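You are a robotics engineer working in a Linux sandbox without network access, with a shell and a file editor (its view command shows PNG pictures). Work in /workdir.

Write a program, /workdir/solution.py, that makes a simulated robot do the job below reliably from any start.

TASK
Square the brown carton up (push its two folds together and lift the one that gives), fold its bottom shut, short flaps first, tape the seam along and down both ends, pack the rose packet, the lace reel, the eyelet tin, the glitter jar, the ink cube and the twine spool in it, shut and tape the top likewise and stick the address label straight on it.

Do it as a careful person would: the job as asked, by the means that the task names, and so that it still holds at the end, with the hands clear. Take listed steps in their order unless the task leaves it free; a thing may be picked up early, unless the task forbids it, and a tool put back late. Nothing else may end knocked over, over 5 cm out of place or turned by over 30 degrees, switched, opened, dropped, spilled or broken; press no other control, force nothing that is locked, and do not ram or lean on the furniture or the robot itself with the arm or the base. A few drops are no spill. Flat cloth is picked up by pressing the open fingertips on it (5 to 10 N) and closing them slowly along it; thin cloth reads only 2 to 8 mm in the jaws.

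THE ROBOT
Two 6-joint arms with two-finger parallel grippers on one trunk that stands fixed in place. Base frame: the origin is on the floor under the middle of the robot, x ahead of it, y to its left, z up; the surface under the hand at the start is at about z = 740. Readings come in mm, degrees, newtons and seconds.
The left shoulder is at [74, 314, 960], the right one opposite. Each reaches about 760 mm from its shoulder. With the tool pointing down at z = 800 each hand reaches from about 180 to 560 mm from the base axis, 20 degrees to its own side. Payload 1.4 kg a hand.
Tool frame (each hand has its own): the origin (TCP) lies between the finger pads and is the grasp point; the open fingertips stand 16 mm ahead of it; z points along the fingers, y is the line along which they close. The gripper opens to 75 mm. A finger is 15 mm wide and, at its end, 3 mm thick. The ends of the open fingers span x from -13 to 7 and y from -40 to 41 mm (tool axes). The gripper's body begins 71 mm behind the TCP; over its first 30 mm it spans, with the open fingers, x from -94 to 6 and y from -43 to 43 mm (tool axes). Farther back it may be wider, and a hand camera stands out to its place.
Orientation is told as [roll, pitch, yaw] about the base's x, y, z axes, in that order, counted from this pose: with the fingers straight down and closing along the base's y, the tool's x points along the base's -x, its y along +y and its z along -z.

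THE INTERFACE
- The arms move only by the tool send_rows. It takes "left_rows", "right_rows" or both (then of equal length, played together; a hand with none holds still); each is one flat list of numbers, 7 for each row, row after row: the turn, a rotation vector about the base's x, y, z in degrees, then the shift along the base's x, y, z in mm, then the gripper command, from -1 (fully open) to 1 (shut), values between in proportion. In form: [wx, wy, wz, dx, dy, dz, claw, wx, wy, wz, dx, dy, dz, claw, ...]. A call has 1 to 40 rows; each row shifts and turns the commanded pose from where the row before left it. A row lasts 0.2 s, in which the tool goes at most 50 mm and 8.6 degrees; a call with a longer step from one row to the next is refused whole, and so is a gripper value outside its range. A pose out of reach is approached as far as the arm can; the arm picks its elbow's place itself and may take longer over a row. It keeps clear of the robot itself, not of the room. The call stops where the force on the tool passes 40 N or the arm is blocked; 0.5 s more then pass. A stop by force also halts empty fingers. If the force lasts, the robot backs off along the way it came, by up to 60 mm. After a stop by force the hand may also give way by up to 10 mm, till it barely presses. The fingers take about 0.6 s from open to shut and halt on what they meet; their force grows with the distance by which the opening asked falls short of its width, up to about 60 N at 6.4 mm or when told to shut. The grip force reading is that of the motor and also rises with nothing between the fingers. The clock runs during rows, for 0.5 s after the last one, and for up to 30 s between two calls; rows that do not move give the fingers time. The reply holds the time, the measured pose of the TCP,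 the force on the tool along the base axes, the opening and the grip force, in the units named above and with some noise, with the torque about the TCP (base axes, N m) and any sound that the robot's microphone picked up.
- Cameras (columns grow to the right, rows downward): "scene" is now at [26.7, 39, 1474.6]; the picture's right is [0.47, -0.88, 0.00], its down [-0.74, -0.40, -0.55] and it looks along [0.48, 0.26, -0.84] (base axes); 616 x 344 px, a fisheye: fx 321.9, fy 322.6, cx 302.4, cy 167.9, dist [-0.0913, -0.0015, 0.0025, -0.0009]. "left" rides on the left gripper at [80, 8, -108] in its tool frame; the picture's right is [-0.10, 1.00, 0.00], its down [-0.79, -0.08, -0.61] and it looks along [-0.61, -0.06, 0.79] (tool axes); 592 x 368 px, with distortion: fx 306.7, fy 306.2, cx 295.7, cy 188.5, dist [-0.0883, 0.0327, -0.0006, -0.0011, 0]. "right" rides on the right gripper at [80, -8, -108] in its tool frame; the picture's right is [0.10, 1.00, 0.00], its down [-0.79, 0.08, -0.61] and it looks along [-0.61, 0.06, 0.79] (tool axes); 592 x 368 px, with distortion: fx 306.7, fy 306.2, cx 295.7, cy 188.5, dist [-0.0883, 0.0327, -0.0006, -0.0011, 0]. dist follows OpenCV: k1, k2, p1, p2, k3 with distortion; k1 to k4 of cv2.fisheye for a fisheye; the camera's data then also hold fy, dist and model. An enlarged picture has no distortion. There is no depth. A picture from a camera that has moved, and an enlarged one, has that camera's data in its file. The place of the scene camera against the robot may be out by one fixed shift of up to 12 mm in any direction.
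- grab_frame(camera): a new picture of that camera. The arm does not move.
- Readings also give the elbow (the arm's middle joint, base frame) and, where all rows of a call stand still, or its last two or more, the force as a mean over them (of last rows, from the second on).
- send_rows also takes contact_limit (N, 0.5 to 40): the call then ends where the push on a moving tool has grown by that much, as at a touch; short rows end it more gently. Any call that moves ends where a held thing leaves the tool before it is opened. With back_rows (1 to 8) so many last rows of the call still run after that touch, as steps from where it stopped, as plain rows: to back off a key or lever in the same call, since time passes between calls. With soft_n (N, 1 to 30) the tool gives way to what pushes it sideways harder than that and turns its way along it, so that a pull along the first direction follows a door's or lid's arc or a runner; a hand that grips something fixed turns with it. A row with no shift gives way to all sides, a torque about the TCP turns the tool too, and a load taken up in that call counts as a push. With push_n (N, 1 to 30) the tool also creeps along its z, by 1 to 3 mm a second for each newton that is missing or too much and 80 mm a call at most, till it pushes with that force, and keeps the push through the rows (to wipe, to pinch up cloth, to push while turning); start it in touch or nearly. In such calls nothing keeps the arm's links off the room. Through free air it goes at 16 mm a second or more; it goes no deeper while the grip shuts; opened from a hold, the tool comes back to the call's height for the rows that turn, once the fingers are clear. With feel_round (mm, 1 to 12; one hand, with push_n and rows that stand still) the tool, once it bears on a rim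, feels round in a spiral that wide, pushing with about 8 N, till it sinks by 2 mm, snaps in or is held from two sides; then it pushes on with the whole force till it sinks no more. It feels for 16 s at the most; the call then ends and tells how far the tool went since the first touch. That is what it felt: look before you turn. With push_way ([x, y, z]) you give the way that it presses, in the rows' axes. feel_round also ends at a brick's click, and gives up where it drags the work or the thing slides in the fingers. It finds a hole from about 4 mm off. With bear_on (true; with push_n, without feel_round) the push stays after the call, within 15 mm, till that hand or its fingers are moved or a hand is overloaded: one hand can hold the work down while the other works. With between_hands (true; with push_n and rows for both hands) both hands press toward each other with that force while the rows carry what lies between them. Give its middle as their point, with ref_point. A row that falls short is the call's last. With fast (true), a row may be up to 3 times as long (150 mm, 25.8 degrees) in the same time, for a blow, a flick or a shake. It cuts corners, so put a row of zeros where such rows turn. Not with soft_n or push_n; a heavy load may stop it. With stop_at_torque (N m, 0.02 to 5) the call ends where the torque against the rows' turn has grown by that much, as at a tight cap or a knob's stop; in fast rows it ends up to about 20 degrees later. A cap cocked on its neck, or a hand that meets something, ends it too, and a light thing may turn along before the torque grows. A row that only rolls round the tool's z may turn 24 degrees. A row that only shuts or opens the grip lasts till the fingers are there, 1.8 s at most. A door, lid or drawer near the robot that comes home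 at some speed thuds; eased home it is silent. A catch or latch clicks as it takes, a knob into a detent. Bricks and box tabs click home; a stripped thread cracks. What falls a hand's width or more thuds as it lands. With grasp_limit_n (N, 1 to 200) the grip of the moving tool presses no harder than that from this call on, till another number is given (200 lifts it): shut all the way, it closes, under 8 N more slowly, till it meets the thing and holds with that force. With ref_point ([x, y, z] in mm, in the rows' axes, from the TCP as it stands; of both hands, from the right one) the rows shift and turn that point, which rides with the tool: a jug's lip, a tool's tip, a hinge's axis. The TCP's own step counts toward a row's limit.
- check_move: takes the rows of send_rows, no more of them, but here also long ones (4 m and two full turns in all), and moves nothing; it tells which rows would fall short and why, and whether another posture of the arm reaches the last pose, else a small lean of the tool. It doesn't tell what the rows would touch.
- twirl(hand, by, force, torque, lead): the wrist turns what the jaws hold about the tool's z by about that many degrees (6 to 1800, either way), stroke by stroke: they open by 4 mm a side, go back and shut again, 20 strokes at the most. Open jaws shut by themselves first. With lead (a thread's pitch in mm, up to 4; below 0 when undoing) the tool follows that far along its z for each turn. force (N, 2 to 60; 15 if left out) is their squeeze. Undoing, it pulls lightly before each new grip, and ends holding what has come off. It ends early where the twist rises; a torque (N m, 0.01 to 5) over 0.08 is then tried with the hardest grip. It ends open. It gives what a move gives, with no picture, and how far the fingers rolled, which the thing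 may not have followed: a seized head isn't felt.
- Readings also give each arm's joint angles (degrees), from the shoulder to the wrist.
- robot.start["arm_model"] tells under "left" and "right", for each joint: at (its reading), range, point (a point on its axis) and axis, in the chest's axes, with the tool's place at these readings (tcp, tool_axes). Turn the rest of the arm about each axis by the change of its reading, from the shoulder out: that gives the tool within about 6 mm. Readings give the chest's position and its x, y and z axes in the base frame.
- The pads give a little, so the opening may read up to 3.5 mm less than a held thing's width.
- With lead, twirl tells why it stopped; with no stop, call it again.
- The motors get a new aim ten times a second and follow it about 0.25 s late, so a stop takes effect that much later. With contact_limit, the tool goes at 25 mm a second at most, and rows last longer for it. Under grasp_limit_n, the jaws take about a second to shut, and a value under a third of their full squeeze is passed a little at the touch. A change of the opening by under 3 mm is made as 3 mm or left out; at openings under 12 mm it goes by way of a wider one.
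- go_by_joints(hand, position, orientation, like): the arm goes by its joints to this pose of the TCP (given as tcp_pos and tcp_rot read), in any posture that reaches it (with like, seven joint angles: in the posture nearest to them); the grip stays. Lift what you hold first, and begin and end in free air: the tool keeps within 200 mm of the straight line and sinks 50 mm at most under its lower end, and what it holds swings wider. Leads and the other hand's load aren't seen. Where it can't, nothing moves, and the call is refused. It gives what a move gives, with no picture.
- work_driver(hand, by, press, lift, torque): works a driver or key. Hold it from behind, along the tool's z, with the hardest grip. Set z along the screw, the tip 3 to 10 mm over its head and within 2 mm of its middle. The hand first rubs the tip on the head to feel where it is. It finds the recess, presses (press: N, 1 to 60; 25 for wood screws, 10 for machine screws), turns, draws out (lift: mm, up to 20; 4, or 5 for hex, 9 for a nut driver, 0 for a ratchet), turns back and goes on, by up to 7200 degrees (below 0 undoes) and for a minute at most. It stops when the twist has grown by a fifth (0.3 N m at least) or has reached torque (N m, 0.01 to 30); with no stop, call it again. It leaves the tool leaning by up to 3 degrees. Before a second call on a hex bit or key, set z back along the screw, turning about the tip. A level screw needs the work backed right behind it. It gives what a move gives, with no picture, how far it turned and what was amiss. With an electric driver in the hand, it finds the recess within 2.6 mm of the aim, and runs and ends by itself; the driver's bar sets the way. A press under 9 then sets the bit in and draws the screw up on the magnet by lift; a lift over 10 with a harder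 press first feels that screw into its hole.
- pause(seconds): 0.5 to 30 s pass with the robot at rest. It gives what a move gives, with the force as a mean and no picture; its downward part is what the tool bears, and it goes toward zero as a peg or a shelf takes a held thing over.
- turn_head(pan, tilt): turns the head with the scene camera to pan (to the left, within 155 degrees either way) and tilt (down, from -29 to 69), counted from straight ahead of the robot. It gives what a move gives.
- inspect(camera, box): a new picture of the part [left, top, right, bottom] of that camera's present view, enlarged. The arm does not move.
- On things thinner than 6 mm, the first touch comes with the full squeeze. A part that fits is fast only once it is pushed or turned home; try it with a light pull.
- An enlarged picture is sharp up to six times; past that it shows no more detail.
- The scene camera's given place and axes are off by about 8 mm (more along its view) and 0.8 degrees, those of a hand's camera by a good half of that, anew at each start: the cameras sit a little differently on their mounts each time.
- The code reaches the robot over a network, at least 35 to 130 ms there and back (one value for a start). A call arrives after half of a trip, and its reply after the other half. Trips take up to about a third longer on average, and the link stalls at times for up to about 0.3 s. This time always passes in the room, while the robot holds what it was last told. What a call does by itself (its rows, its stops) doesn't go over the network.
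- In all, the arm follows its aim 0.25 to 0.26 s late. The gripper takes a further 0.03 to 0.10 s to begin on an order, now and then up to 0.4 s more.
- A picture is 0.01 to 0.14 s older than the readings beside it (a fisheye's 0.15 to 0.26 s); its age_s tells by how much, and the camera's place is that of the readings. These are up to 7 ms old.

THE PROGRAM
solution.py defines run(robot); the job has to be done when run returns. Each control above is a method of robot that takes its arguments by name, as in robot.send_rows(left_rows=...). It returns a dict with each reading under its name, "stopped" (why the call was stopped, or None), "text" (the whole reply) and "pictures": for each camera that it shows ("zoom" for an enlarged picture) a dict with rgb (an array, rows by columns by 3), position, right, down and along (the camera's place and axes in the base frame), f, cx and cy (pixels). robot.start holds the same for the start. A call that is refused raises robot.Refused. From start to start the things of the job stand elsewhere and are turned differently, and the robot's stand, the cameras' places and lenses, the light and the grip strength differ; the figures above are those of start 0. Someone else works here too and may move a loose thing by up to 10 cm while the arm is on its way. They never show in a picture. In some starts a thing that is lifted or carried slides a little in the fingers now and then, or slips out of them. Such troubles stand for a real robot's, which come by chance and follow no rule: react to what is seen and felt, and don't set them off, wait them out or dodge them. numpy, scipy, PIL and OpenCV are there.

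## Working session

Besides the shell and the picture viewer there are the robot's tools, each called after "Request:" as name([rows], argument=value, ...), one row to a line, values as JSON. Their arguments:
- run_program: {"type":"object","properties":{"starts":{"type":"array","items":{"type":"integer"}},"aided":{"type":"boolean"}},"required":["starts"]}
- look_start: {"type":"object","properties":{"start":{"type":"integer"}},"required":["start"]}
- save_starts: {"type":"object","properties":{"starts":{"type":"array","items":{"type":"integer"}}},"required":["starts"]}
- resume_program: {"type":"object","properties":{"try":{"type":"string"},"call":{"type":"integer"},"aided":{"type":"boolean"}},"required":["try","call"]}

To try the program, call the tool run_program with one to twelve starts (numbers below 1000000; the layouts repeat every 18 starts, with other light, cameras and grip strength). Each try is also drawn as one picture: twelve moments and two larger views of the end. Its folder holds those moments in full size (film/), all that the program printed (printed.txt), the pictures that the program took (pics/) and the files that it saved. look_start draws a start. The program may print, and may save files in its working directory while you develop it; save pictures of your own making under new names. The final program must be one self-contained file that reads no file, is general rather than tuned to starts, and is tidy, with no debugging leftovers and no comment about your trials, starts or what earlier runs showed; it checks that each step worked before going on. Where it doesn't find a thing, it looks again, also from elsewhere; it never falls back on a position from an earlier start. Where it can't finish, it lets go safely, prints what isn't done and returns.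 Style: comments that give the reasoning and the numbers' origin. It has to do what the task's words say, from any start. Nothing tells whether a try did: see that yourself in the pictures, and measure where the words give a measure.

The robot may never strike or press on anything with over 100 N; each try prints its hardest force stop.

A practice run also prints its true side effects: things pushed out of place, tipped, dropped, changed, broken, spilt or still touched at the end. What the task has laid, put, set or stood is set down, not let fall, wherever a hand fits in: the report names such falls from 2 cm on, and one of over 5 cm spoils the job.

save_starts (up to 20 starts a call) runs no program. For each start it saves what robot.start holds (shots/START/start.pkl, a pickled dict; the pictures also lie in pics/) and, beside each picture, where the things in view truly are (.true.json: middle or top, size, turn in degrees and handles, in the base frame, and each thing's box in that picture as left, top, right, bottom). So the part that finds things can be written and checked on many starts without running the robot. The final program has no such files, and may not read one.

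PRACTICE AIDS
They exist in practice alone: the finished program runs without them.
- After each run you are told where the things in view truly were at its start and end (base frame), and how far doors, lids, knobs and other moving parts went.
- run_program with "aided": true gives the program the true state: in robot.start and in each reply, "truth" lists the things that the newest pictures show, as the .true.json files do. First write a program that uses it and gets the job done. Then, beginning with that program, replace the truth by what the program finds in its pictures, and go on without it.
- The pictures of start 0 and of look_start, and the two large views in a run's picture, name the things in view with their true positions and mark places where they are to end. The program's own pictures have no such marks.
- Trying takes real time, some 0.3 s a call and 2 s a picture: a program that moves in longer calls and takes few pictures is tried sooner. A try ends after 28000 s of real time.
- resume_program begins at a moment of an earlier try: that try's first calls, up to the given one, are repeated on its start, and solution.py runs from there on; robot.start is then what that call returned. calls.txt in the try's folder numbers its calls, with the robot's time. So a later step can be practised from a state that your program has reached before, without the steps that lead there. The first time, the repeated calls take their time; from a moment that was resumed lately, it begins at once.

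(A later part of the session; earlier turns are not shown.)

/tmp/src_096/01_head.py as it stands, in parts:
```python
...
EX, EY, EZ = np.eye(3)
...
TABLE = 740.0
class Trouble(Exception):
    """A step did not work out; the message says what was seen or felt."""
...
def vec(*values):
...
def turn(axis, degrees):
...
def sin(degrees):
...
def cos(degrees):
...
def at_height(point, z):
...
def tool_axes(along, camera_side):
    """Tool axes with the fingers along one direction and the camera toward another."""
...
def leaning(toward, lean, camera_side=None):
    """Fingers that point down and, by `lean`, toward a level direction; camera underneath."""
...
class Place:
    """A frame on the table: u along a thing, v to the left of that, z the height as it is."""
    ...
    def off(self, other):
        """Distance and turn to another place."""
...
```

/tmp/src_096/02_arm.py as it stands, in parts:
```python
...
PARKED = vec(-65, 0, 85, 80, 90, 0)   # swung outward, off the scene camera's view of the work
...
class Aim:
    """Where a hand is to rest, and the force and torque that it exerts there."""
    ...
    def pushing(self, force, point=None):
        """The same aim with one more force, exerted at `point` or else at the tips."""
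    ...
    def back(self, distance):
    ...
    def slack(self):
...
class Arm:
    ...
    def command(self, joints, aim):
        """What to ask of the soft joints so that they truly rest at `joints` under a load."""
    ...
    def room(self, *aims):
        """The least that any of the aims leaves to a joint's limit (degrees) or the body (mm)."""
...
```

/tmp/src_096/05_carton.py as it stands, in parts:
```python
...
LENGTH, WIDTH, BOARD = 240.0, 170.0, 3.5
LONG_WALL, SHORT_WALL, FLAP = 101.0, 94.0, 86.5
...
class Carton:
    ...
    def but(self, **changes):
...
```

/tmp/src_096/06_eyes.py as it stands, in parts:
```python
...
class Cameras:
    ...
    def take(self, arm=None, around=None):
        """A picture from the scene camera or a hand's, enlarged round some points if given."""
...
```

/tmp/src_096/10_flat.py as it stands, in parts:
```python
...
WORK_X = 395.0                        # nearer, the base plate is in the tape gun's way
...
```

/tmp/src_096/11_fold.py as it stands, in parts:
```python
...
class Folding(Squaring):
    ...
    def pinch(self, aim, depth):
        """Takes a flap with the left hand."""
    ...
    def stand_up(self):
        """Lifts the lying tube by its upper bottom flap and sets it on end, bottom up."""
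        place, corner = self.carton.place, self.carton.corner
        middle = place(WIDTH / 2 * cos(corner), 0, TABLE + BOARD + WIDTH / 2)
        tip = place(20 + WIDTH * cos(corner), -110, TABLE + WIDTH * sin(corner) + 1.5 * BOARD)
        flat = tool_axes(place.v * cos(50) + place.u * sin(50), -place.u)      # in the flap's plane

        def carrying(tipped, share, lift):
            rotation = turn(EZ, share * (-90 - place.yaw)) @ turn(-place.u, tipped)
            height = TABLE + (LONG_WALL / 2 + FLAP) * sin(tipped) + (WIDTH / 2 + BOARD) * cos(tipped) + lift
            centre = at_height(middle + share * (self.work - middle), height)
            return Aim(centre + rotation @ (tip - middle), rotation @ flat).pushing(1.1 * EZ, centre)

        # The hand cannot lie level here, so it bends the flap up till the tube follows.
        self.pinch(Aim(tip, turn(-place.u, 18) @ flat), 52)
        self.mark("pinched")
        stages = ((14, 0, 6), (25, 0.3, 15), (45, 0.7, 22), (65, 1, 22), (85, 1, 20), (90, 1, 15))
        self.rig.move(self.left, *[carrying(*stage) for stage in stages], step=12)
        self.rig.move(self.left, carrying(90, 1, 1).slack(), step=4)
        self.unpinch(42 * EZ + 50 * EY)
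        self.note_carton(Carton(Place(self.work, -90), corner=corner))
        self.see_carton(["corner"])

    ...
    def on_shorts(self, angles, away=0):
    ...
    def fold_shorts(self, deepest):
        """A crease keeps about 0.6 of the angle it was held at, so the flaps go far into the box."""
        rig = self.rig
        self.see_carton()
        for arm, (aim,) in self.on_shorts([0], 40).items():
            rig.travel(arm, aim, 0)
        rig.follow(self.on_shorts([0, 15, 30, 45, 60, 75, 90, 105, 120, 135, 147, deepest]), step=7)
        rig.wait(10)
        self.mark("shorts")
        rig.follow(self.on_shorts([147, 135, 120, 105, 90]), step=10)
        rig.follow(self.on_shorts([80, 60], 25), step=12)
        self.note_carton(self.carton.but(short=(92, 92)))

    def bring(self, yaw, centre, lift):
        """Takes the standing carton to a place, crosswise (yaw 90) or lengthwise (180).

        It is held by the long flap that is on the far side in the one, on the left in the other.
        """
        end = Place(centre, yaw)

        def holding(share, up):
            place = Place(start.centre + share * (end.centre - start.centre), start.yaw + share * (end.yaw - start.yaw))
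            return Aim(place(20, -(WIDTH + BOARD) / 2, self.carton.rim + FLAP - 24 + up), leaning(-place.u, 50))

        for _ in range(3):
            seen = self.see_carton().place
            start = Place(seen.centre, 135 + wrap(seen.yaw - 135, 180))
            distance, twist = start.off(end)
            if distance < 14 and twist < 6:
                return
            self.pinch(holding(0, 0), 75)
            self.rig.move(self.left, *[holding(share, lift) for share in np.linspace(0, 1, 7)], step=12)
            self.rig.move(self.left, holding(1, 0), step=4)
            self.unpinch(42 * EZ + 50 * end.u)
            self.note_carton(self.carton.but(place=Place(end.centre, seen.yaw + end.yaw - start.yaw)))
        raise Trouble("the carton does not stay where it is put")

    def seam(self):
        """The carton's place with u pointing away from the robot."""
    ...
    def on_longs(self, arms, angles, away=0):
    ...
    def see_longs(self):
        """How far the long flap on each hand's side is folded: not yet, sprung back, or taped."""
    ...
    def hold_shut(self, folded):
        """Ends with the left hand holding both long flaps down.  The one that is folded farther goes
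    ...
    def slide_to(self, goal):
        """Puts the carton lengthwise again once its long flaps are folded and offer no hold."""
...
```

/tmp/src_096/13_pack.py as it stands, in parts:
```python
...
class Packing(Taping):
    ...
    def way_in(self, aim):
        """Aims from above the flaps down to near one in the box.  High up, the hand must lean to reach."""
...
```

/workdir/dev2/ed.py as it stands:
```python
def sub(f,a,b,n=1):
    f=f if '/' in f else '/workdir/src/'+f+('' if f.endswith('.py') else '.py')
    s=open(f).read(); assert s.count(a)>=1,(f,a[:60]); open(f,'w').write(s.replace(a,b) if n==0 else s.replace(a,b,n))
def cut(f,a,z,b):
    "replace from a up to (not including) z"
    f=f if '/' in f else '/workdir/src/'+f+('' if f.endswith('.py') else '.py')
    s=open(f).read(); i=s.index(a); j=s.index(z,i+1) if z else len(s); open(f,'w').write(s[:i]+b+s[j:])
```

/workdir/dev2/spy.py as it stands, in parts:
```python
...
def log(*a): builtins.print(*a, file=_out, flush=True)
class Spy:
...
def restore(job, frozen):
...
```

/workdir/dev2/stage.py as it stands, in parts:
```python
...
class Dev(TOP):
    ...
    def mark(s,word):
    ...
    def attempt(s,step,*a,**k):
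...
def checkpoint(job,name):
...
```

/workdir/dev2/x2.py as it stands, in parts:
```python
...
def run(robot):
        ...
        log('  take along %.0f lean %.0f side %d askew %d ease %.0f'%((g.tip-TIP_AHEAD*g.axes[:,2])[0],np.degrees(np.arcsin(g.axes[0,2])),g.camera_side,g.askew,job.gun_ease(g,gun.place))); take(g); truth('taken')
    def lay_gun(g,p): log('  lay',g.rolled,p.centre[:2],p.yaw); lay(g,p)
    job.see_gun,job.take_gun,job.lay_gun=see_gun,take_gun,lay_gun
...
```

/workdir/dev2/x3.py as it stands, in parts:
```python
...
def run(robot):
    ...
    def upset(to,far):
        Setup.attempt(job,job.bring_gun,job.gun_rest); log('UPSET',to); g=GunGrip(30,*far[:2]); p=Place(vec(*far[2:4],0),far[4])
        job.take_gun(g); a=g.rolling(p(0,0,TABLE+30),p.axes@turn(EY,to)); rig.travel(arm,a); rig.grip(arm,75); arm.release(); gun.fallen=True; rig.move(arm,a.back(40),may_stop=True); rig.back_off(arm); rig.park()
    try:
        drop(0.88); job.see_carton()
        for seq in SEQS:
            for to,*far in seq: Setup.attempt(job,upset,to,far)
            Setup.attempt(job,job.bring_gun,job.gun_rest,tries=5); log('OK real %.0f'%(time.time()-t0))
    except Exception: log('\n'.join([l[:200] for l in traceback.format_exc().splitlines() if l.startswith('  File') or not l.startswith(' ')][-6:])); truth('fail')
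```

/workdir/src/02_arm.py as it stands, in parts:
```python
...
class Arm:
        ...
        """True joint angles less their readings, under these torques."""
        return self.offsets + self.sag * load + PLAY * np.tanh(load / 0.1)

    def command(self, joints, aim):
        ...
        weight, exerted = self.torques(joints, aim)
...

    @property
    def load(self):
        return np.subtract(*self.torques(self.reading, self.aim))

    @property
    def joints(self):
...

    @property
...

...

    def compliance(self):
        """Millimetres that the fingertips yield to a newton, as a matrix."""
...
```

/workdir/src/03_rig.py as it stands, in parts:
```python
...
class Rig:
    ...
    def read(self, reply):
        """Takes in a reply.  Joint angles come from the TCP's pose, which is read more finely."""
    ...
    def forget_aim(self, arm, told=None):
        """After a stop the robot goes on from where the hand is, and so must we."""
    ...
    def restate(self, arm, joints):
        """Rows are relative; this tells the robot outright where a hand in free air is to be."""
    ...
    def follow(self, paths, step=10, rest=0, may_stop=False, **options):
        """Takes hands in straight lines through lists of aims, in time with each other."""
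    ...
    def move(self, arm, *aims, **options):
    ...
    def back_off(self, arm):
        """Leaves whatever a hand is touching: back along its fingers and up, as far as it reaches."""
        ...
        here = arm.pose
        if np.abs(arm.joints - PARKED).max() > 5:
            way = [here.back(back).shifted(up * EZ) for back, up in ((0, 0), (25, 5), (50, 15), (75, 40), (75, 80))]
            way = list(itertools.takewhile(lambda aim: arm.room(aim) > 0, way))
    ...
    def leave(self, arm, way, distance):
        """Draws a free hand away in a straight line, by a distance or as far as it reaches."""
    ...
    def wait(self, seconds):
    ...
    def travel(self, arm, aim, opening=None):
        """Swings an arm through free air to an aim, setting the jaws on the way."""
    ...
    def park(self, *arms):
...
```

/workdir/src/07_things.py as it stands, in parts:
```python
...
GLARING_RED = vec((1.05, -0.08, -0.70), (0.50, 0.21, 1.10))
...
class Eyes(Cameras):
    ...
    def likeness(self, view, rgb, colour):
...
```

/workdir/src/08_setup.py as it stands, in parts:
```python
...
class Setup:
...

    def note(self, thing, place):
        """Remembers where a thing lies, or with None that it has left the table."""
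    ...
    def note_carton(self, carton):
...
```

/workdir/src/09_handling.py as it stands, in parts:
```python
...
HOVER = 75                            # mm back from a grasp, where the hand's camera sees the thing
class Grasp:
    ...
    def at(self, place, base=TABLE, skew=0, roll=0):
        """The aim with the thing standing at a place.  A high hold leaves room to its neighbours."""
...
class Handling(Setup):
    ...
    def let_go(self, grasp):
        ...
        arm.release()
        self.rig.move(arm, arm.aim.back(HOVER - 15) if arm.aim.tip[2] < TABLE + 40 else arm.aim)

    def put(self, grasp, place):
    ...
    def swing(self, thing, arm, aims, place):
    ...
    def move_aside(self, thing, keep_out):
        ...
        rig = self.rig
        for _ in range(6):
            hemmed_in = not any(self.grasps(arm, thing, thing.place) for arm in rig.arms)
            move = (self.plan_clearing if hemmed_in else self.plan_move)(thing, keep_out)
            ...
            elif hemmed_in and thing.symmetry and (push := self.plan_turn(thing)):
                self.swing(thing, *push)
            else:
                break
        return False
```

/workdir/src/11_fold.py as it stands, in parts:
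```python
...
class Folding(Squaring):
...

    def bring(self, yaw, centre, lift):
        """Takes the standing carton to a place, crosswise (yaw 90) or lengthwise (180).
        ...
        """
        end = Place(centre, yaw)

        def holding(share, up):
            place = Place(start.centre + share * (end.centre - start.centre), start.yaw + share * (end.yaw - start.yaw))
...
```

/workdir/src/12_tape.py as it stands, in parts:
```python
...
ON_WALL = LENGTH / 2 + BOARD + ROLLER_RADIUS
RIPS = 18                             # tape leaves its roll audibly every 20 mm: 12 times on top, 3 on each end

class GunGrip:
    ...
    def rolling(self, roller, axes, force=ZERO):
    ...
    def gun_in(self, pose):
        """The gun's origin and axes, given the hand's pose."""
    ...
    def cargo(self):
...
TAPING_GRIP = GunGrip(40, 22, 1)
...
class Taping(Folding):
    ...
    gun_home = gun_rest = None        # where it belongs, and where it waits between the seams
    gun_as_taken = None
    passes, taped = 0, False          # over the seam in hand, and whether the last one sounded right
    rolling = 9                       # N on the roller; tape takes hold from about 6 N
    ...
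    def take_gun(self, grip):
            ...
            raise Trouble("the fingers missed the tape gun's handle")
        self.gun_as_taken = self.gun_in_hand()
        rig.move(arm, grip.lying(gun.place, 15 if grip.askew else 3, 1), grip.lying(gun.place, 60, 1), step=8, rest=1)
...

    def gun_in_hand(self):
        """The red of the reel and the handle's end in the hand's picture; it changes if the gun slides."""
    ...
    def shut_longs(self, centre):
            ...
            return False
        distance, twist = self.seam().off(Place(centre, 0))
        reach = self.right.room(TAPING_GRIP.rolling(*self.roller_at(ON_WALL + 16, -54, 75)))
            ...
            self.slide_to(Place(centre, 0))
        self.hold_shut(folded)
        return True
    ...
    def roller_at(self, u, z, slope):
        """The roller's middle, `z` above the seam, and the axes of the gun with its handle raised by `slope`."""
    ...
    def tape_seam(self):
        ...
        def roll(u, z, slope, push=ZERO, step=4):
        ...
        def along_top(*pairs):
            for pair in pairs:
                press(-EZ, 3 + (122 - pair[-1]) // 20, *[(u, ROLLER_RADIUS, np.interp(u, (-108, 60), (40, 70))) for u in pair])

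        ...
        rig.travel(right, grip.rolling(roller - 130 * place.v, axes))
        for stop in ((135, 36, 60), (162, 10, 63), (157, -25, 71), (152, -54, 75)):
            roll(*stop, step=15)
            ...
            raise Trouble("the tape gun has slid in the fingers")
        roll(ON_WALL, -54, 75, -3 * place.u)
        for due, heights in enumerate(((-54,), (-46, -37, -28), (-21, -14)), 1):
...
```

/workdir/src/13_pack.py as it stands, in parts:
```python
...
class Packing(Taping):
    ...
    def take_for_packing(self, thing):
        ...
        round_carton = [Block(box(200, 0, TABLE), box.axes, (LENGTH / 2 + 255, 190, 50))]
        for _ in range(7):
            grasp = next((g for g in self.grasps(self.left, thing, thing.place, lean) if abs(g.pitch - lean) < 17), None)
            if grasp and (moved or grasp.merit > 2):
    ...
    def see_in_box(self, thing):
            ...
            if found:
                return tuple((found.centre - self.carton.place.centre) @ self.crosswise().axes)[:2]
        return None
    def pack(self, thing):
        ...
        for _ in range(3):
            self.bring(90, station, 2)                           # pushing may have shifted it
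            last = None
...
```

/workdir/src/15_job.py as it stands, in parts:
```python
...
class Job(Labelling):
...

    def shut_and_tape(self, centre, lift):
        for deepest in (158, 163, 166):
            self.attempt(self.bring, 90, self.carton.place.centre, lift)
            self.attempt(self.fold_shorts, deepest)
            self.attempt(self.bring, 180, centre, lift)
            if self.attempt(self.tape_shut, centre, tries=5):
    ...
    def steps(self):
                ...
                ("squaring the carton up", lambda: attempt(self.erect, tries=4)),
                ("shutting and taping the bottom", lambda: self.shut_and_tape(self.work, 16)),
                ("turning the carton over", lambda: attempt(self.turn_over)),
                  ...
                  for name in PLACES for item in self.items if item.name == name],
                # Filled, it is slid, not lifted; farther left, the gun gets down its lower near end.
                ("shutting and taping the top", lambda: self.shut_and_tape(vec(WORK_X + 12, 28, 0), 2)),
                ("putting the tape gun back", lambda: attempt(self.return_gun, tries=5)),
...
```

```bash
cd /workdir/dev2; cat > /tmp/e.py <<'E'
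exec(open('/workdir/dev2/ed.py').read())
# slide check
cut('12_tape','    def gun_in_hand(self):','    def lay_gun','''    def reel_in_hand(self):
        """How many pixels the reel's red hub reaches down into the hand's picture; about 3 to a mm."""
        view = self.eyes.take(self.right)
        return (self.eyes.likeness(view, view.rgb[:80, 170:330], GLARING_RED) > 0.5).sum(0).mean()

''')
sub('12_tape','self.gun_as_taken = self.gun_in_hand()','self.reel_as_taken = self.reel_in_hand()')
sub('12_tape','    gun_as_taken = None\n','    reel_as_taken = None\n')
cut('12_tape','        for stop in ((135, 36, 60)','        roll(ON_WALL, -54, 75, -3','''        way_in = (135, 36, 60), (162, 10, 63), (157, -25, 71), (152, -54, 75)
        for stop in way_in:
            roll(*stop, step=15)
        slid = self.reel_in_hand() - self.reel_as_taken
        self.mark("slid%.1f" % slid)
        if abs(slid) > 6:                                       # another light makes up to 3
            for stop in way_in[-2::-1]:
                roll(*stop, step=15)
            raise Trouble("the tape gun has slid in the fingers")
''')
sub('12_tape',"RIPS = 18                             # tape leaves its roll audibly every 20 mm: 12 times on top, 3 on each end","RIPS = 17                             # tape leaves its roll audibly every 20 mm: 3 times on each end, 11 or 12 on top")
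sub('12_tape','3 + (122 - pair[-1]) // 20','3 + (114 - pair[-1]) // 20')
cut('12_tape','        distance, twist = self.seam().off(Place(centre, 0))','        self.hold_shut(folded)','''        for _ in range(3 if min(folded.values()) > 30 else 0):
            distance, twist = self.seam().off(Place(centre, 0))
            if distance < 25 and twist < 8 and self.right.room(TAPING_GRIP.rolling(*self.roller_at(ON_WALL + 16, -54, 75))) > 5:
                break
            self.slide_to(Place(centre, -0.5 * self.seam().yaw))     # the fingertips slip by a third of their turn
''')
# withdraw
cut('08_setup','            rig.back_off(arm)\n','    def note(','''            rig.back_off(arm)
            self.put_back(arm)
        for arm in rig.arms * 2:                                # one may have to wait for the other
            if self.put_back(arm):
                with contextlib.suppress(Trouble):
                    rig.park(arm)

    def put_back(self, arm):
        with contextlib.suppress(Trouble):
            if arm.put_back:
                arm.put_back()
        return not arm.put_back

''')
sub('09_handling','''        self.rig.move(arm, arm.aim.back(HOVER - 15) if arm.aim.tip[2] < TABLE + 40 else arm.aim)
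''','''        if arm.aim.tip[2] < TABLE + 40 and not self.rig.move(arm, arm.aim.back(HOVER - 15), may_stop=True):
            self.rig.leave(arm, EZ, 45)
''')
sub('09_handling','''                self.swing(thing, *push)
            else:
                break
''','''                self.swing(thing, *push)
            elif all(arm.parked for arm in rig.arms):
                break
            else:
                rig.park()                                      # one arm may be in the other's way
''')
sub('09_handling','for _ in range(6):\n            hemmed_in','for _ in range(7):\n            hemmed_in')
sub('02_arm','''    def compliance(self):''','''    @property
    def parked(self):
        return np.abs(self.joints - PARKED).max() < 5

    def compliance(self):''')
sub('03_rig','        if np.abs(arm.joints - PARKED).max() > 5:\n            way =','        if not arm.parked:\n            way =')
sub('03_rig','            if np.abs(arm.joints - PARKED).max() > 5:\n                self.travel','            if not arm.parked:\n                self.travel')
# stand_up
cut('11_fold','        tip = place(20 + WIDTH','        self.rig.move(self.left, carrying(90','''
        def lifting(along, slant):
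            tip = place(along + WIDTH * cos(corner), -110, TABLE + WIDTH * sin(corner) + 1.5 * BOARD)
            flat = tool_axes(place.v * cos(slant) + place.u * sin(slant), -place.u)      # in the flap's plane
            # The hand cannot lie level here, so it bends the flap up till the tube follows.
            aims = [Aim(tip, turn(-place.u, 18) @ flat)]
            for tipped, share, lift in ((14, 0, 6), (25, 0.3, 15), (45, 0.7, 22), (65, 1, 22), (85, 1, 20), (90, 1, 15), (90, 1, 1)):
                rotation = turn(EZ, share * (-90 - place.yaw)) @ turn(-place.u, tipped)
                height = TABLE + (LONG_WALL / 2 + FLAP) * sin(tipped) + (WIDTH / 2 + BOARD) * cos(tipped) + lift
                centre = at_height(middle + share * (self.work - middle), height)
                aims.append(Aim(centre + rotation @ (tip - middle), rotation @ flat).pushing(1.1 * EZ, centre))
            return aims

        # Near the left shoulder the elbow folds no farther; then the flap is taken farther right.
        holds = [lifting(*hold) for hold in ((20, 50), (35, 48), (50, 46), (65, 44), (5, 52))]
        first, *way, last = max(holds, key=lambda aims: min(3, self.left.room(aims[0].back(52), *aims)))
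        self.pinch(first, 52)
        self.mark("pinched")
        self.rig.move(self.left, *way, step=12)
''')
sub('11_fold','carrying(90, 1, 1).slack()','last.slack()')
sub('11_fold','''        rig.follow(self.on_shorts([0, 15, 30, 45, 60, 75, 90, 105, 120, 135, 147, deepest]), step=7)
''','''        rig.follow(self.on_shorts([0, 18]), step=7, rest=1)
        self.mark("begun")
        if (self.left.lag - self.right.lag)[1] > 20:            # together the hands have come 38 mm
            rig.follow(self.on_shorts([0], 40))
            self.spread_longs()
            raise Trouble("a long flap barred the short ones")
        rig.follow(self.on_shorts([30, 45, 60, 75, 90, 105, 120, 135, 147, deepest]), step=7)
''')
sub('11_fold','''    def bring(self, yaw''','''    def spread_longs(self):
        """Bends both long flaps a little outward, from within."""
        rig, centre = self.rig, self.carton.place.centre
        self.bring(180, self.work, 2)
        place = self.seam()

        def between(*stops):
            return {arm: [Aim(place(-20, arm.side * v, self.carton.rim + FLAP - 24 + up), leaning(place.u, 35))
                          for v, up in stops] for arm in rig.arms}

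        for arm, (aim,) in between((70, 55)).items():
            rig.travel(arm, aim, 0)
        rig.follow(between((58, 30), (58, 0), (96, 0)), step=6)
        rig.wait(3)
        self.mark("spread")
        rig.follow(between((70, 0), (70, 55)), step=8)
        self.bring(90, centre, 2)

    def bring(self, yaw''')
E
python3 /tmp/e.py; cat mkx.py x2.py; sed -n 1,40p ../src/11_fold.py | tail -5; grep -n "def fit_carton" -A48 ../src/06_eyes.py
```

```text
import sys,os,base64,zlib
os.system('./mk.py '+sys.argv[1])
S={n:base64.b64encode(zlib.compress(open(f'/workdir/runs/096_start{n}/k_fail.pkl','rb').read())).decode() for n in (27,28)}
open('/workdir/solution.py','a').write(f'STATES={S!r}\n'+'\n'.join(sys.argv[2:])+'\n')
import zlib
def run(robot):
    spy=Spy(robot); job=Dev(spy); clock=robot.start['clock']; t0=time.time()
    restore(job,pickle.loads(zlib.decompress(base64.b64decode(STATES[27 if clock<802 else 28]))))
    rig,arm,grip,gun=job.rig,job.right,TAPING_GRIP,job.gun
    rig.read(robot.start); job.note_carton(job.carton.but(long=(90,90),short=(92,92))); rig.obstacles['tape gun']=[]
    for a in rig.arms: rig.forget_aim(a); a.jaws=0
    arm.take(job.gun,grip.cargo()); arm.aim=grip.rolling(*job.roller_at(-165,40,62)); arm.aim=grip.at(*grip.gun_in(arm.pose))
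    seam_end=arm.aim
    def truth(w):
        r=spy.grab_frame(camera='scene'); cv2.imwrite(f'g{spy.n:03d}_{w}.png',r['pictures']['scene']['rgb'][...,::-1])
        t=spy.now.get('red tape gun'); log('  ',w,spy.n,'w',arm.width,'| true',*((t['centre'],t['handles'],t['yaw'],t['tilt']) if t else ()))
    see,take,lay=job.see_gun,job.take_gun,job.lay_gun
    def see_gun():
        job.eyes.found=[]; see(); log('  saw',gun.rolled,gun.place.centre[:2],round(gun.place.yaw),*['%d:%.2f'%(f[2],f[0]) for f in job.eyes.found]); truth('seen')
    def take_gun(g):
        log('  take along %.0f lean %.0f side %d askew %d ease %.0f'%((g.tip-TIP_AHEAD*g.axes[:,2])[0],np.degrees(np.arcsin(g.axes[0,2])),g.camera_side,g.askew,job.gun_ease(g,gun.place))); take(g); truth('taken')
    def lay_gun(g,p): log('  lay',g.rolled,p.centre[:2],p.yaw); lay(g,p)
    job.see_gun,job.take_gun,job.lay_gun=see_gun,take_gun,lay_gun
    rig.restate(arm,arm.command(arm.joints,arm.aim))
    def drop(share):
        end=grip.lying(job.gun_rest,60,1); qe=arm.solve(end.tip,end.axes)[0]
        corners=rig.route(arm,arm.joints,qe,22); P=[]
        for a,b in zip(corners,corners[1:]):
            tips,axes=arm.chain(np.linspace(a,b,9))[:2]
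            swing=max(norm(turn_between(axes[i],axes[i+1])) for i in range(8))
            count=1+int(8*max(norm(np.diff(tips,axis=0)).max()/38,swing/7)); P+=list(np.linspace(a,b,count+1)[1:])
        def aim_of(q): return grip.at(*grip.gun_in(Aim(*arm.chain(q)[:2])))
        qs=P[:int(share*len(P))]; arm.aim=aim_of(qs[-1]); rig.send({arm:[arm.command(q,aim_of(q)) for q in qs]})
        O,G=grip.gun_in(arm.pose); log('DROP',share,len(P),'middle',(O+G@GUN_MIDDLE).round(),'u',G[:,0],'z',G[:,2],'w',arm.width)
        arm.aim=arm.aim.slack(); rig.grip(arm,60); arm.release(); gun.fallen=True; rig.shift(arm,-30*arm.aim.axes[:,2],may_stop=True); rig.park()
    try:
        for k,share in enumerate(SHARES):
            def go():
                if k:
                    job.take_gun(grip); rig.travel(arm,grip.rolling(*job.roller_at(152,-54,75))) if 0 else rig.travel(arm,seam_end)
                    now=job.gun_in_hand(); O,G=grip.gun_in(arm.pose); log('  slid %.2f'%((now^job.gun_as_taken).sum()/job.gun_as_taken.sum()),job.gun_as_taken.sum(),now.sum(),'model',O.round(),(O+G@ROLLER).round()); truth('seam')
                drop(share)
            try: go()
            except Trouble as e: log('SLIP',e); job.withdraw()
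            job.see_carton(); Setup.attempt(job,job.bring_gun,job.gun_rest,tries=5); log('OK real %.0f'%(time.time()-t0))
            if k==0 and HOLD:
                for along in (0,-25):
                    g=GunGrip(along,12,-1); job.take_gun(g); rig.wait(2); truth('held'); job.lay_gun(g,job.gun_rest); job.see_gun()
    except Exception: log('\n'.join([l[:200] for l in traceback.format_exc().splitlines() if l.startswith('  File') or not l.startswith(' ')][-6:])); truth('fail'); checkpoint(job,'fail') if 0 else None
            tip = place(along + WIDTH * cos(corner), -110, TABLE + WIDTH * sin(corner) + 1.5 * BOARD)
            flat = tool_axes(place.v * cos(slant) + place.u * sin(slant), -place.u)      # in the flap's plane
            # The hand cannot lie level here, so it bends the flap up till the tube follows.
            aims = [Aim(tip, turn(-place.u, 18) @ flat)]
            for tipped, share, lift in ((14, 0, 6), (25, 0.3, 15), (45, 0.7, 22), (65, 1, 22), (85, 1, 20), (90, 1, 15), (90, 1, 1)):
```

```bash
cd /workdir/dev2; cat > /tmp/e.py <<'E'
exec(open('/workdir/dev2/ed.py').read())
sub('08_setup','self.put_back(arm)','self.unload(arm)',0)
sub('08_setup','    def put_back(self, arm):\n','    def unload(self, arm):\n        """Puts back what a hand carries; tells whether it is empty then."""\n')
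sub('11_fold','self.bring(180, self.work, 2)','self.bring(180, self.work)')
sub('11_fold','self.bring(90, centre, 2)','self.bring(90, centre)')
sub('11_fold','def bring(self, yaw, centre, lift):','def bring(self, yaw, centre):')
sub('11_fold','''        end = Place(centre, yaw)
''','''        end = Place(centre, yaw)
        lift = 2 if self.carton.shut_below else 16              # it may slide on its bottom, but not on open flaps
''')
sub('13_pack','self.bring(90, station, 2)                           #','self.bring(90, station)                              #')
sub('15_job','def shut_and_tape(self, centre, lift):','def shut_and_tape(self, centre):')
sub('15_job','self.carton.place.centre, lift)','self.carton.place.centre)')
sub('15_job','180, centre, lift)','180, centre)')
sub('15_job','self.shut_and_tape(self.work, 16)','self.shut_and_tape(self.work)')
sub('15_job','vec(WORK_X + 12, 28, 0), 2)','vec(WORK_X + 12, 28, 0))')
sub('15_job','# Filled, it is slid, not lifted; farther left, the gun gets down its lower near end.','# Farther left, the gun gets down the near end of the carton, which is lower now.')
E
python3 /tmp/e.py
cat > x4.py <<'E'
import zlib
def run(robot):
    spy=Spy(robot); job=Dev(spy); t0=time.time()
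    restore(job,pickle.loads(zlib.decompress(base64.b64decode(STATES[28]))))
    rig,arm,grip,gun=job.rig,job.right,TAPING_GRIP,job.gun
    rig.read(robot.start); job.note_carton(job.carton.but(long=(90,90),short=(92,92))); rig.obstacles['tape gun']=[]
    for a in rig.arms: rig.forget_aim(a); a.jaws=0
    arm.take(job.gun,grip.cargo()); arm.aim=grip.rolling(*job.roller_at(-165,40,62)); arm.aim=grip.at(*grip.gun_in(arm.pose))
    rig.restate(arm,arm.command(arm.joints,arm.aim)); job.passes,job.taped,job.rolling=0,False,9
    try:
        job.attempt(job.lay_gun,grip,job.gun_rest,tries=1)
        job.attempt(job.turn_over); checkpoint(job,'over')
        job.attempt(job.bring,180,job.work)
        # lean the left long flap in, the right hand holding the carton
        for a,(aim,) in job.on_longs(rig.arms,[0],40).items(): rig.travel(a,aim,0)
        rig.follow(job.on_longs(rig.arms,[0,10,BEND]),step=6); rig.wait(4); job.mark('bent'); rig.follow(job.on_longs(rig.arms,[0],40)); rig.park(); job.mark('left')
        real=job.reel_in_hand; n=[0]
        def fake():
            n[0]+=1
            return real()+(10 if n[0]==FAKE else 0)
        job.reel_in_hand=fake
        hold=job.hold_shut; k=[0]
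        crease=job.crease_longs
        def crease_and_shove():
            crease(); job.see_longs(); job.slide_to(Place(vec(350,-30,0),-45))
        job.crease_longs=crease_and_shove
        job.shut_and_tape(vec(WORK_X+12,28,0)); log('OK real %.0f'%(time.time()-t0))
    except Exception: log('\n'.join([l[:200] for l in traceback.format_exc().splitlines() if l.startswith('  File') or not l.startswith(' ')][-6:])); job.mark('fail'); checkpoint(job,'fail')
E
python3 mkx.py x4.py BEND=18 FAKE=2; grep -n "def fit_carton" -A50 ../src/0[67]*.py | cut -d- -f3- | head -70
```

```text
../src/07_things.py:267:    def fit_carton(self, view, carton, loose, reach, most_twist):
        """Shifts, turns and bends the carton's model onto its outline; also tells what share of that fits."""
        board = cv2.GaussianBlur(self.likeness(view, cv2.GaussianBlur(view.rgb, (0, 0), 0.8), BOARD_COLOUR), (0, 0), 0.8)

        def outline(model, rows):
            points, tangents, normals = on_plates(model.plates(), rows)
            return across_edges(view, points, tangents, 0.3 * normals)

        rows = self.contour(view, carton)
        points, across = on_plates(carton.plates(), rows)[0], outline(carton, rows)[1]
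        shifts = grid(*[np.arange(-reach, reach + 1, 5)] * 2, [0]).reshape(-1, 1, 3)
        best = (-1, None)
        for twist in np.linspace(-most_twist, most_twist, max(11, most_twist // 3 + 1)):
            pixels = view.pixels(carton.place.centre + (points - carton.place.centre) @ turn(EZ, twist).T + shifts)
            scores = (sample(board, pixels - 7 * across) * (1 - sample(board, pixels + 7 * across))).sum(1)
            if scores.max() > best[0]:
                best = scores.max(), carton.but(place=carton.place.moved((*shifts[scores.argmax(), 0, :2], twist)))
        carton, values = best[1], np.zeros(8)
        spreads = vec(15, 15, 5, *[15 if name in loose else 1 for name in ("corner", "short", "short", "long", "long")])
        for pixel_reach in (25, 16, 9, 5, 3):
            rows = self.contour(view, carton.varied(values))
            pixels, across = outline(carton.varied(values), rows)
            steps = np.arange(-pixel_reach - 2, pixel_reach + 2.1, 0.5)
            offsets, heights = steepest(-np.gradient(profiles(board, pixels, across, steps), 0.5, axis=1), steps, pixel_reach)
            good = (heights > 0.12) & (np.abs(offsets) < pixel_reach)
            if good.sum() < 20:
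                return 0, None
            found = (pixels + offsets[:, None] * across)[good]
            values = fit(lambda v: ((view.pixels(on_plates(carton.varied(v).plates(), rows[good])[0]) - found) * across[good]).sum(1),
                         values, spreads, pixel_reach / 2.5, rounds=2)
        self.score, self.seen = good.mean(), (view, pixels, good)
        return good.mean(), carton.varied(values)

    def survey(self, low=(170, -820), high=(830, 570)):
        """Enlarged scene pictures of a part of the table, joined as if seen straight down."""
        counts = np.ceil(np.subtract(high, low) / 380).astype(int)
        xs, ys = (np.linspace(a, b, n + 1) for a, b, n in zip(low, high, counts))
        return self.stitch([self.take(around=grid(xs[i:i + 2] + (-15, 15), ys[j:j + 2] + (-15, 15), [TABLE]).reshape(-1, 3))
                            for i in range(counts[0]) for j in range(counts[1])], low, high)

    def stitch(self, tiles, low, high, cell=0.7):
        xs, ys = np.arange(low[0], high[0] + 90, cell), np.arange(low[1] - 60, high[1] + 60, cell)
        rgb = 0
        for view in [self.corrected(self.latest["scene"])] + tiles:
            plan = self.plan_view(view, xs, ys)
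            rgb = np.where(plan.any(-1, keepdims=True), plan, rgb)
        x, y, z = view.position
        joined = View(dict(rgb=rgb, position=view.position, right=EY, down=EX, along=-EZ, f=(z - TABLE) / cell,
                           cx=(y - ys[0]) / cell, cy=(x - xs[0]) / cell))
        joined.camera, joined.arm = "scene", None
        return joined
```

Request:
resume_program(try="096_start28", call=402, aided=true)

```text
start 28: the program ran to its end; ended at 1493 s after 331 calls; force stops 0; side effects: none; picture: runs/112_start28/film.png
truly, at the start (base frame, mm): brown carton middle [432.0, -135.0, 742.0], turned -111.0 degrees; rose packet middle [452.0, 77.0, 757.0], turned -31.0 degrees; brown carton inside top [391.0, -119.0, 828.0], turned -111.0 degrees; lace reel middle [282.0, 84.0, 753.0], turned 2.0 degrees; eyelet tin middle [553.0, 292.0, 753.0], turned 52.0 degrees; glitter jar middle [267.0, 237.0, 759.0], turned -160.0 degrees; ink cube middle [574.0, 18.0, 752.0], turned 120.0 degrees; twine spool middle [547.0, 154.0, 759.0], turned -22.0 degrees; address label middle [695.0, -306.0, 815.0], turned -117.0 degrees; second stapler arm middle [416.0, 335.0, 781.0], turned to -0.0 degrees (shut 0.0, open 9.0); brown carton front bottom flap middle [345.0, -102.0, 742.0], turned to 0.0 degrees (shut 90.0, open 0.0); brown carton left bottom flap middle [361.0, -70.0, 749.0], turned to 0.0 degrees (shut 90.0, open 0.0); brown carton back bottom flap middle [284.0, -260.0, 752.0], turned to 0.0 degrees (shut 90.0, open 0.0); brown carton left wall middle [445.0, -103.0, 749.0], turned to 2.0 degrees (shut 90.0, open 0.0); brown carton back wall middle [371.0, -294.0, 752.0], turned to 178.0 degrees (shut 90.0, open 0.0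); stapler middle [415.0, 335.0, 756.0], turned -5.0 degrees
truly, at the end (base frame, mm): brown carton middle [407.0, -24.0, 792.0], turned -177.0 degrees; rose packet middle [378.0, 259.0, 757.0], turned -7.0 degrees; brown carton inside top [402.0, 63.0, 748.0], turned -177.0 degrees; lace reel middle [305.0, 192.0, 753.0], turned 8.0 degrees; eyelet tin middle [553.0, 292.0, 753.0], turned 52.0 degrees; glitter jar middle [267.0, 237.0, 759.0], turned -160.0 degrees; ink cube middle [285.0, 333.0, 752.0], turned 129.0 degrees; twine spool middle [473.0, 256.0, 759.0], turned -12.0 degrees; address label middle [695.0, -306.0, 815.0], turned -117.0 degrees; parcel tape roll middle [435.0, -740.0, 764.0], turned -90.0 degrees; red tape gun middle [381.0, -332.0, 769.0], turned 68.0 degrees; second stapler arm middle [416.0, 335.0, 781.0], turned to -0.0 degrees (shut 0.0, open 9.0)
truly, parts that move: second stapler arm turns from 0 (shut) to 9 (open) degrees: -0 at the start, -0 to -0 on the way, -0 at the end; brown carton front bottom flap turns from 90 (shut) to 0 (open) degrees: 0 at the start, 0 to 90.4 on the way, 90 at the end; brown carton left bottom flap turns from 90 (shut) to 0 (open) degrees: 0 at the start, 0 to 97.5 on the way, 93.3 at the end; brown carton back bottom flap turns from 90 (shut) to 0 (open) degrees: 0 at the start, 0 to 90.5 on the way, 90 at the end; brown carton left wall turns from 90 (shut) to 0 (open) degrees: 2 at the start, 2 to 87.8 on the way, 87.7 at the end; brown carton back wall turns from 90 (shut) to 0 (open) degrees: 178 at the start, 92.2 to 178 on the way, 92.3 at the end; brown carton back top flap turns from 90 (shut) to 0 (open) degrees: 1.4 at the start, -0.9 to 90.5 on the way, 90.5 at the end; brown carton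 left top flap turns from 90 (shut) to 0 (open) degrees: 1.2 at the start, 1.2 to 160.2 on the way, 97.4 at the end
```

```bash
cd /workdir; dev2/lg 112_start28 210
```

```text
 ok lay_gun 7 t821
  see 11 [397.2 -37.3] 1.2 corner 88.6 [90. 90.] [90. 90.]  score 0.47 off 1 0
  tape share 1.00 rips 18
  @ turned 22 t855 [398.0, -106.0, 930.0] 7.0 90 bbf=90.4 fbf=90.3 lbf=95.9 rbf=96.8 | l [-0.5  0.9  2.9] F[-4. 12. -2.] w0.0 | r [0.7 0.  1.2] F[ -1. -12.   0.] w0.0
  @ landed 24 t859 [428.0, -103.0, 869.0] 29.0 89 bbf=90.4 fbf=90.3 lbf=95.6 rbf=96.3 lw=87.7 | l [-0.   0.9  3.7] F[-3. 12.  0.] w0.0 | r [ 0.8  0.3 -0.1] F[ -3. -12.   0.] w0.0
  see 30 [412.8 -40. ] -0.5 corner 86.6 [90. 90.] [89.7 89.6] on end score 0.68 off 16 2
  @ turned 41 t900 [391.0, -108.0, 874.0] -178.0 89 bbf=90.4 fbf=90.3 lbf=93.8 rbf=94.5 | l [-1.1  1.1 -1.2] F[ 0. 12. -2.] w0.0 | r [ 2.1  0.6 -1.3] F[ -3. -11.  -1.] w0.0
  @ landed 43 t906 [417.0, -108.0, 793.0] -178.0 89 bbf=90.4 fbf=90.3 lbf=93.7 rbf=94 | l [-2.6  0.3  0.2] F[-5. 11. -0.] w0.0 | r [ 1.2 -0.5 -1.1] F[ -3. -11.   1.] w0.0
  see 48 [398.  -40.3] -1.4 corner 92.7 [90. 90.] [90.3 90. ]  score 0.47 off 15 1
  tape share 0.00 rips 18
  see 51 [399.7 -39.6] -0.9 corner 92.4 [0.  2.1] [0.5 1.1]  score 0.92 off 2 0
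 ok turn_over 52 t919
== over call 52 t919
  see 53 [400.  -39.6] -0.9 corner 92.4 [0.  2.4] [0.4 1.2]  score 0.90 off 0 0
 ok bring 54 t919
  @ bent 59 t936 [418.0, -106.0, 792.0] -178.0 90 ftf=9 btf=10.5 fbf=90.3 bbf=90.3 | l [ 1.   4.7 -3.3] F[-2.  6.  1.] w0.0 | r [ 1.1 -3.5 -4.6] F[ 2. -6.  1.] w0.0
  @ left 63 t946 [418.0, -106.0, 792.0] -178.0 90
  see 64 [400.1 -38.2] -1.0 corner 92.4 [0.  2.5] [1.9 1.6]  score 0.91 off 1 0
  see 75 [402.5 -38.3] -89.1 corner 92.1 [1.4 2.2] [1.9 0.9]  score 1.00 off 3 1
 ok bring 76 t975
  see 77 [402.3 -38.2] -89.0 corner 92.2 [1.4 2. ] [1.9 0.7]  score 1.00 off 0 0
  @ begun 82 t990 [327.0, -29.0, 792.0] 94.0 90 ltf=13.6 rtf=12.9 lw=87.7 rw=87.7 lbf=93.6 rbf=93.6 | l [-1.   5.3 -2.1] F[-3.  4.  1.] w0.0 | r [ 1.5 -3.1 -3.4] F[ 3. -4.  0.] w0.0
  @ shorts 85 t1007 [327.0, -29.0, 792.0] 94.0 90 rtf=160.1 ltf=160.2 rw=87.7 lw=87.7 lbf=93.6 rbf=93.6 fbf=90.2 bbf=90.3 | l [2.3 0.  1.4] F[-1. -2.  2.] w0.0 | r [ 0.2  1.3 -0.3] F[-1.  2.  1.] w0.0
 ok fold_shorts 87 t1011
  see 90 [402.1 -37.7] -89.0 corner 92.2 [92.  91.8] [0.6 0.7]  score 0.99 off 0 0
  see 102 [407.1  30.5] -0.1 corner 92.3 [92.  91.7] [ 0.5 -0.1]  score 0.94 off 3 0
 ok bring 103 t1050
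  see 105 [407.1  30.5] -0.1 corner 92.2 [92.  91.6] [ 0.5 -0.1]  score 0.70 off 0 0
  @ longs 110 t1070 [422.0, -37.0, 792.0] -177.0 90 ftf=90.4 btf=90.4 ltf=97.4 rtf=97.2 fbf=90.2 bbf=90.2 lbf=93.5 | l [0.9 6.4 0.8] F[-3.  7. 14.] w0.0 | r [-0.7 -4.5 -0. ] F[-2. -8. 14.] w0.0
  see 116 [407.  31.] -0.1 corner 92.2 [92.  91.6] [51.  50.6]  score 0.73 off 1 0
  drag [407.  31.] -0.1 [350. -30.] -45.0 (((0, 5, 844.5), -35, 35), 12)
  see 135 [341.7 -13.5] -29.2 corner 91.9 [92.  91.6] [52.1 52.9]  score 0.82 off 18 16
  see 137 [341.8 -13.4] -29.1 corner 91.9 [92.  91.5] [51.8 53.1]  score 0.80 off 0 0
  drag [341.8 -13.4] -29.1 [407.  28.] 14.5 (((0, 5, 844.5), -35, 35), 12)
  see 156 [389.4  57.4] -4.2 corner 92.2 [92.  91.5] [52.8 52.4]  score 0.79 off 34 19
  drag [389.4  57.4] -4.2 [407.  28.] 2.1 (((0, 5, 844.5), -35, 35), 12)
  see 173 [392.5  43.3] -0.1 corner 92.3 [92.  91.4] [53.  52.7]  score 0.76 off 21 2
  @ longs 177 t1191 [407.0, -26.0, 792.0] -177.0 90 btf=90.4 rtf=97.1 ltf=97.3 ftf=53.5 bbf=90.1 lbf=93.3 | l [-0.9  1.3  0.8] F[-2.  1. 10.] w0.0
  @ longs 180 t1200 [407.0, -26.0, 792.0] -177.0 90 ftf=90.4 btf=90.4 ltf=97.3 rtf=97.1 bbf=90.1 fbf=90 | l [-0.9  1.1  0.7] F[ 0.  3. 10.] w0.0 | r [ 0.7 -0.9  0.4] F[-3. -4.  9.] w0.0
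  @ astride 184 t1210 [407.0, -26.0, 792.0] -177.0 90 ftf=90.4 rtf=97.1 rw=87.7 btf=90.4 ltf=97.3 fbf=90 | l [ 1.8 -3.9  2.6] F[ 2. -1. 12.] w74.9 | r [ 0.7 -0.7  0.5] F[-1. -2. 10.] w0.0
  still tape gun True score 0.77 off 2 0
  @ slid-16.3 202 t1242 [407.0, -26.0, 792.0] -177.0 90 rtf=97.1 rw=87.7 btf=90.4 ftf=90.4 bbf=90 | l [ 2.6 -2.2  2.6] F[-1. -1. 16.] w74.9 | r [-1.6 -0.8 -4.4] F[-9. -3. -5.] w21.8
PRINT At 1246 s: the tape gun has slid in the fingers.
 line 2437, in tape_shut  line 2528, in tape_seam
  @ trouble 206 t1246 [407.0, -26.0, 792.0] -177.0 90 rtf=97.1 rw=87.7 btf=90.4 ftf=90.4 bbf=90 | l [ 2.6 -2.2  2.6] F[-3.  0. 17.] w74.9 | r [-0.8  0.2 -5.7] F[ 0. -0. -6.] w21.8
  still tape gun True score 0.71 off 2 1
  see 235 [392.2  43.2] -0.2 corner 92.2 [92.  91.4] [53.  52.9]  score 0.74 off 0 0
  @ longs 239 t1328 [407.0, -24.0, 792.0] -177.0 90 ftf=90.4 ltf=97.4 rtf=97.1 btf=53.5 fbf=90 lbf=93.3 lw=87.7 | r [1.2 0.2 0.7] F[-3. -2.  8.] w0.0
  @ longs 242 t1337 [407.0, -24.0, 792.0] -177.0 90 ftf=90.4 btf=90.4 ltf=97.4 rtf=97.1 bbf=90 fbf=90 | l [1.  1.1 0.8] F[-0.  2. 10.] w0.0 | r [1.3 0.2 0.7] F[-2. -0.  9.] w0.0
  @ astride 246 t1347 [407.0, -24.0, 792.0] -177.0 90 ftf=90.4 rtf=97.1 rw=87.7 btf=90.4 ltf=97.4 fbf=90 | l [ 3.7 -3.2  2.8] F[ 1. -1. 11.] w74.9 | r [1.3 0.2 0.7] F[-1. -1.  8.] w0.0
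  still tape gun True score 0.76 off 2 0
  @ slid-0.7 263 t1378 [407.0, -24.0, 792.0] -177.0 90 rtf=97.1 rw=87.7 btf=90.4 ftf=90.4 bbf=90 | l [ 3.9 -2.3  2.4] F[-3.  0. 18.] w74.9 | r [ 0.5  0.6 -2.6] F[-1.  0. -4.] w21.8
  @ half 279 t1398 [407.0, -24.0, 792.0] -177.0 90 rtf=97.1 rw=87.7 btf=90.5 ftf=90.4 bbf=90 | l [ 3.6 -2.3  2.3] F[-2. -1. 19.] w74.9 | r [ 2.  -1.  -4.6] F[4. 2. 3.] w21.8
  @ near 312 t1454 [407.0, -24.0, 792.0] -177.0 90 btf=90.5 rtf=97.1 ftf=90.4 rw=87.7 bbf=90 | l [ 0.1 -1.4  1.4] F[ 2. -2. 16.] w0.0 | r [2.1 1.4 2.9] F[-5. -2. -1.] w21.8
  @ taped 321 t1469 [407.0, -24.0, 792.0] -177.0 90 btf=90.5 rtf=97.1 ftf=90.4 ltf=97.4 rw=87.7 | l [ 0.1 -0.7  0.8] F[-0. -0. -2.] w0.0 | r [-0.5 -0.3 -3.1] F[ 1. -0. -6.] w21.8
  see 329 [392.8  45.2] -0.2 corner 92.4 [92.  91.4] [89.8 90. ]  score 0.84 off 2 0
  tape share 1.00 rips 38
 ok tape_shut 331 t1492
OK real 750
```

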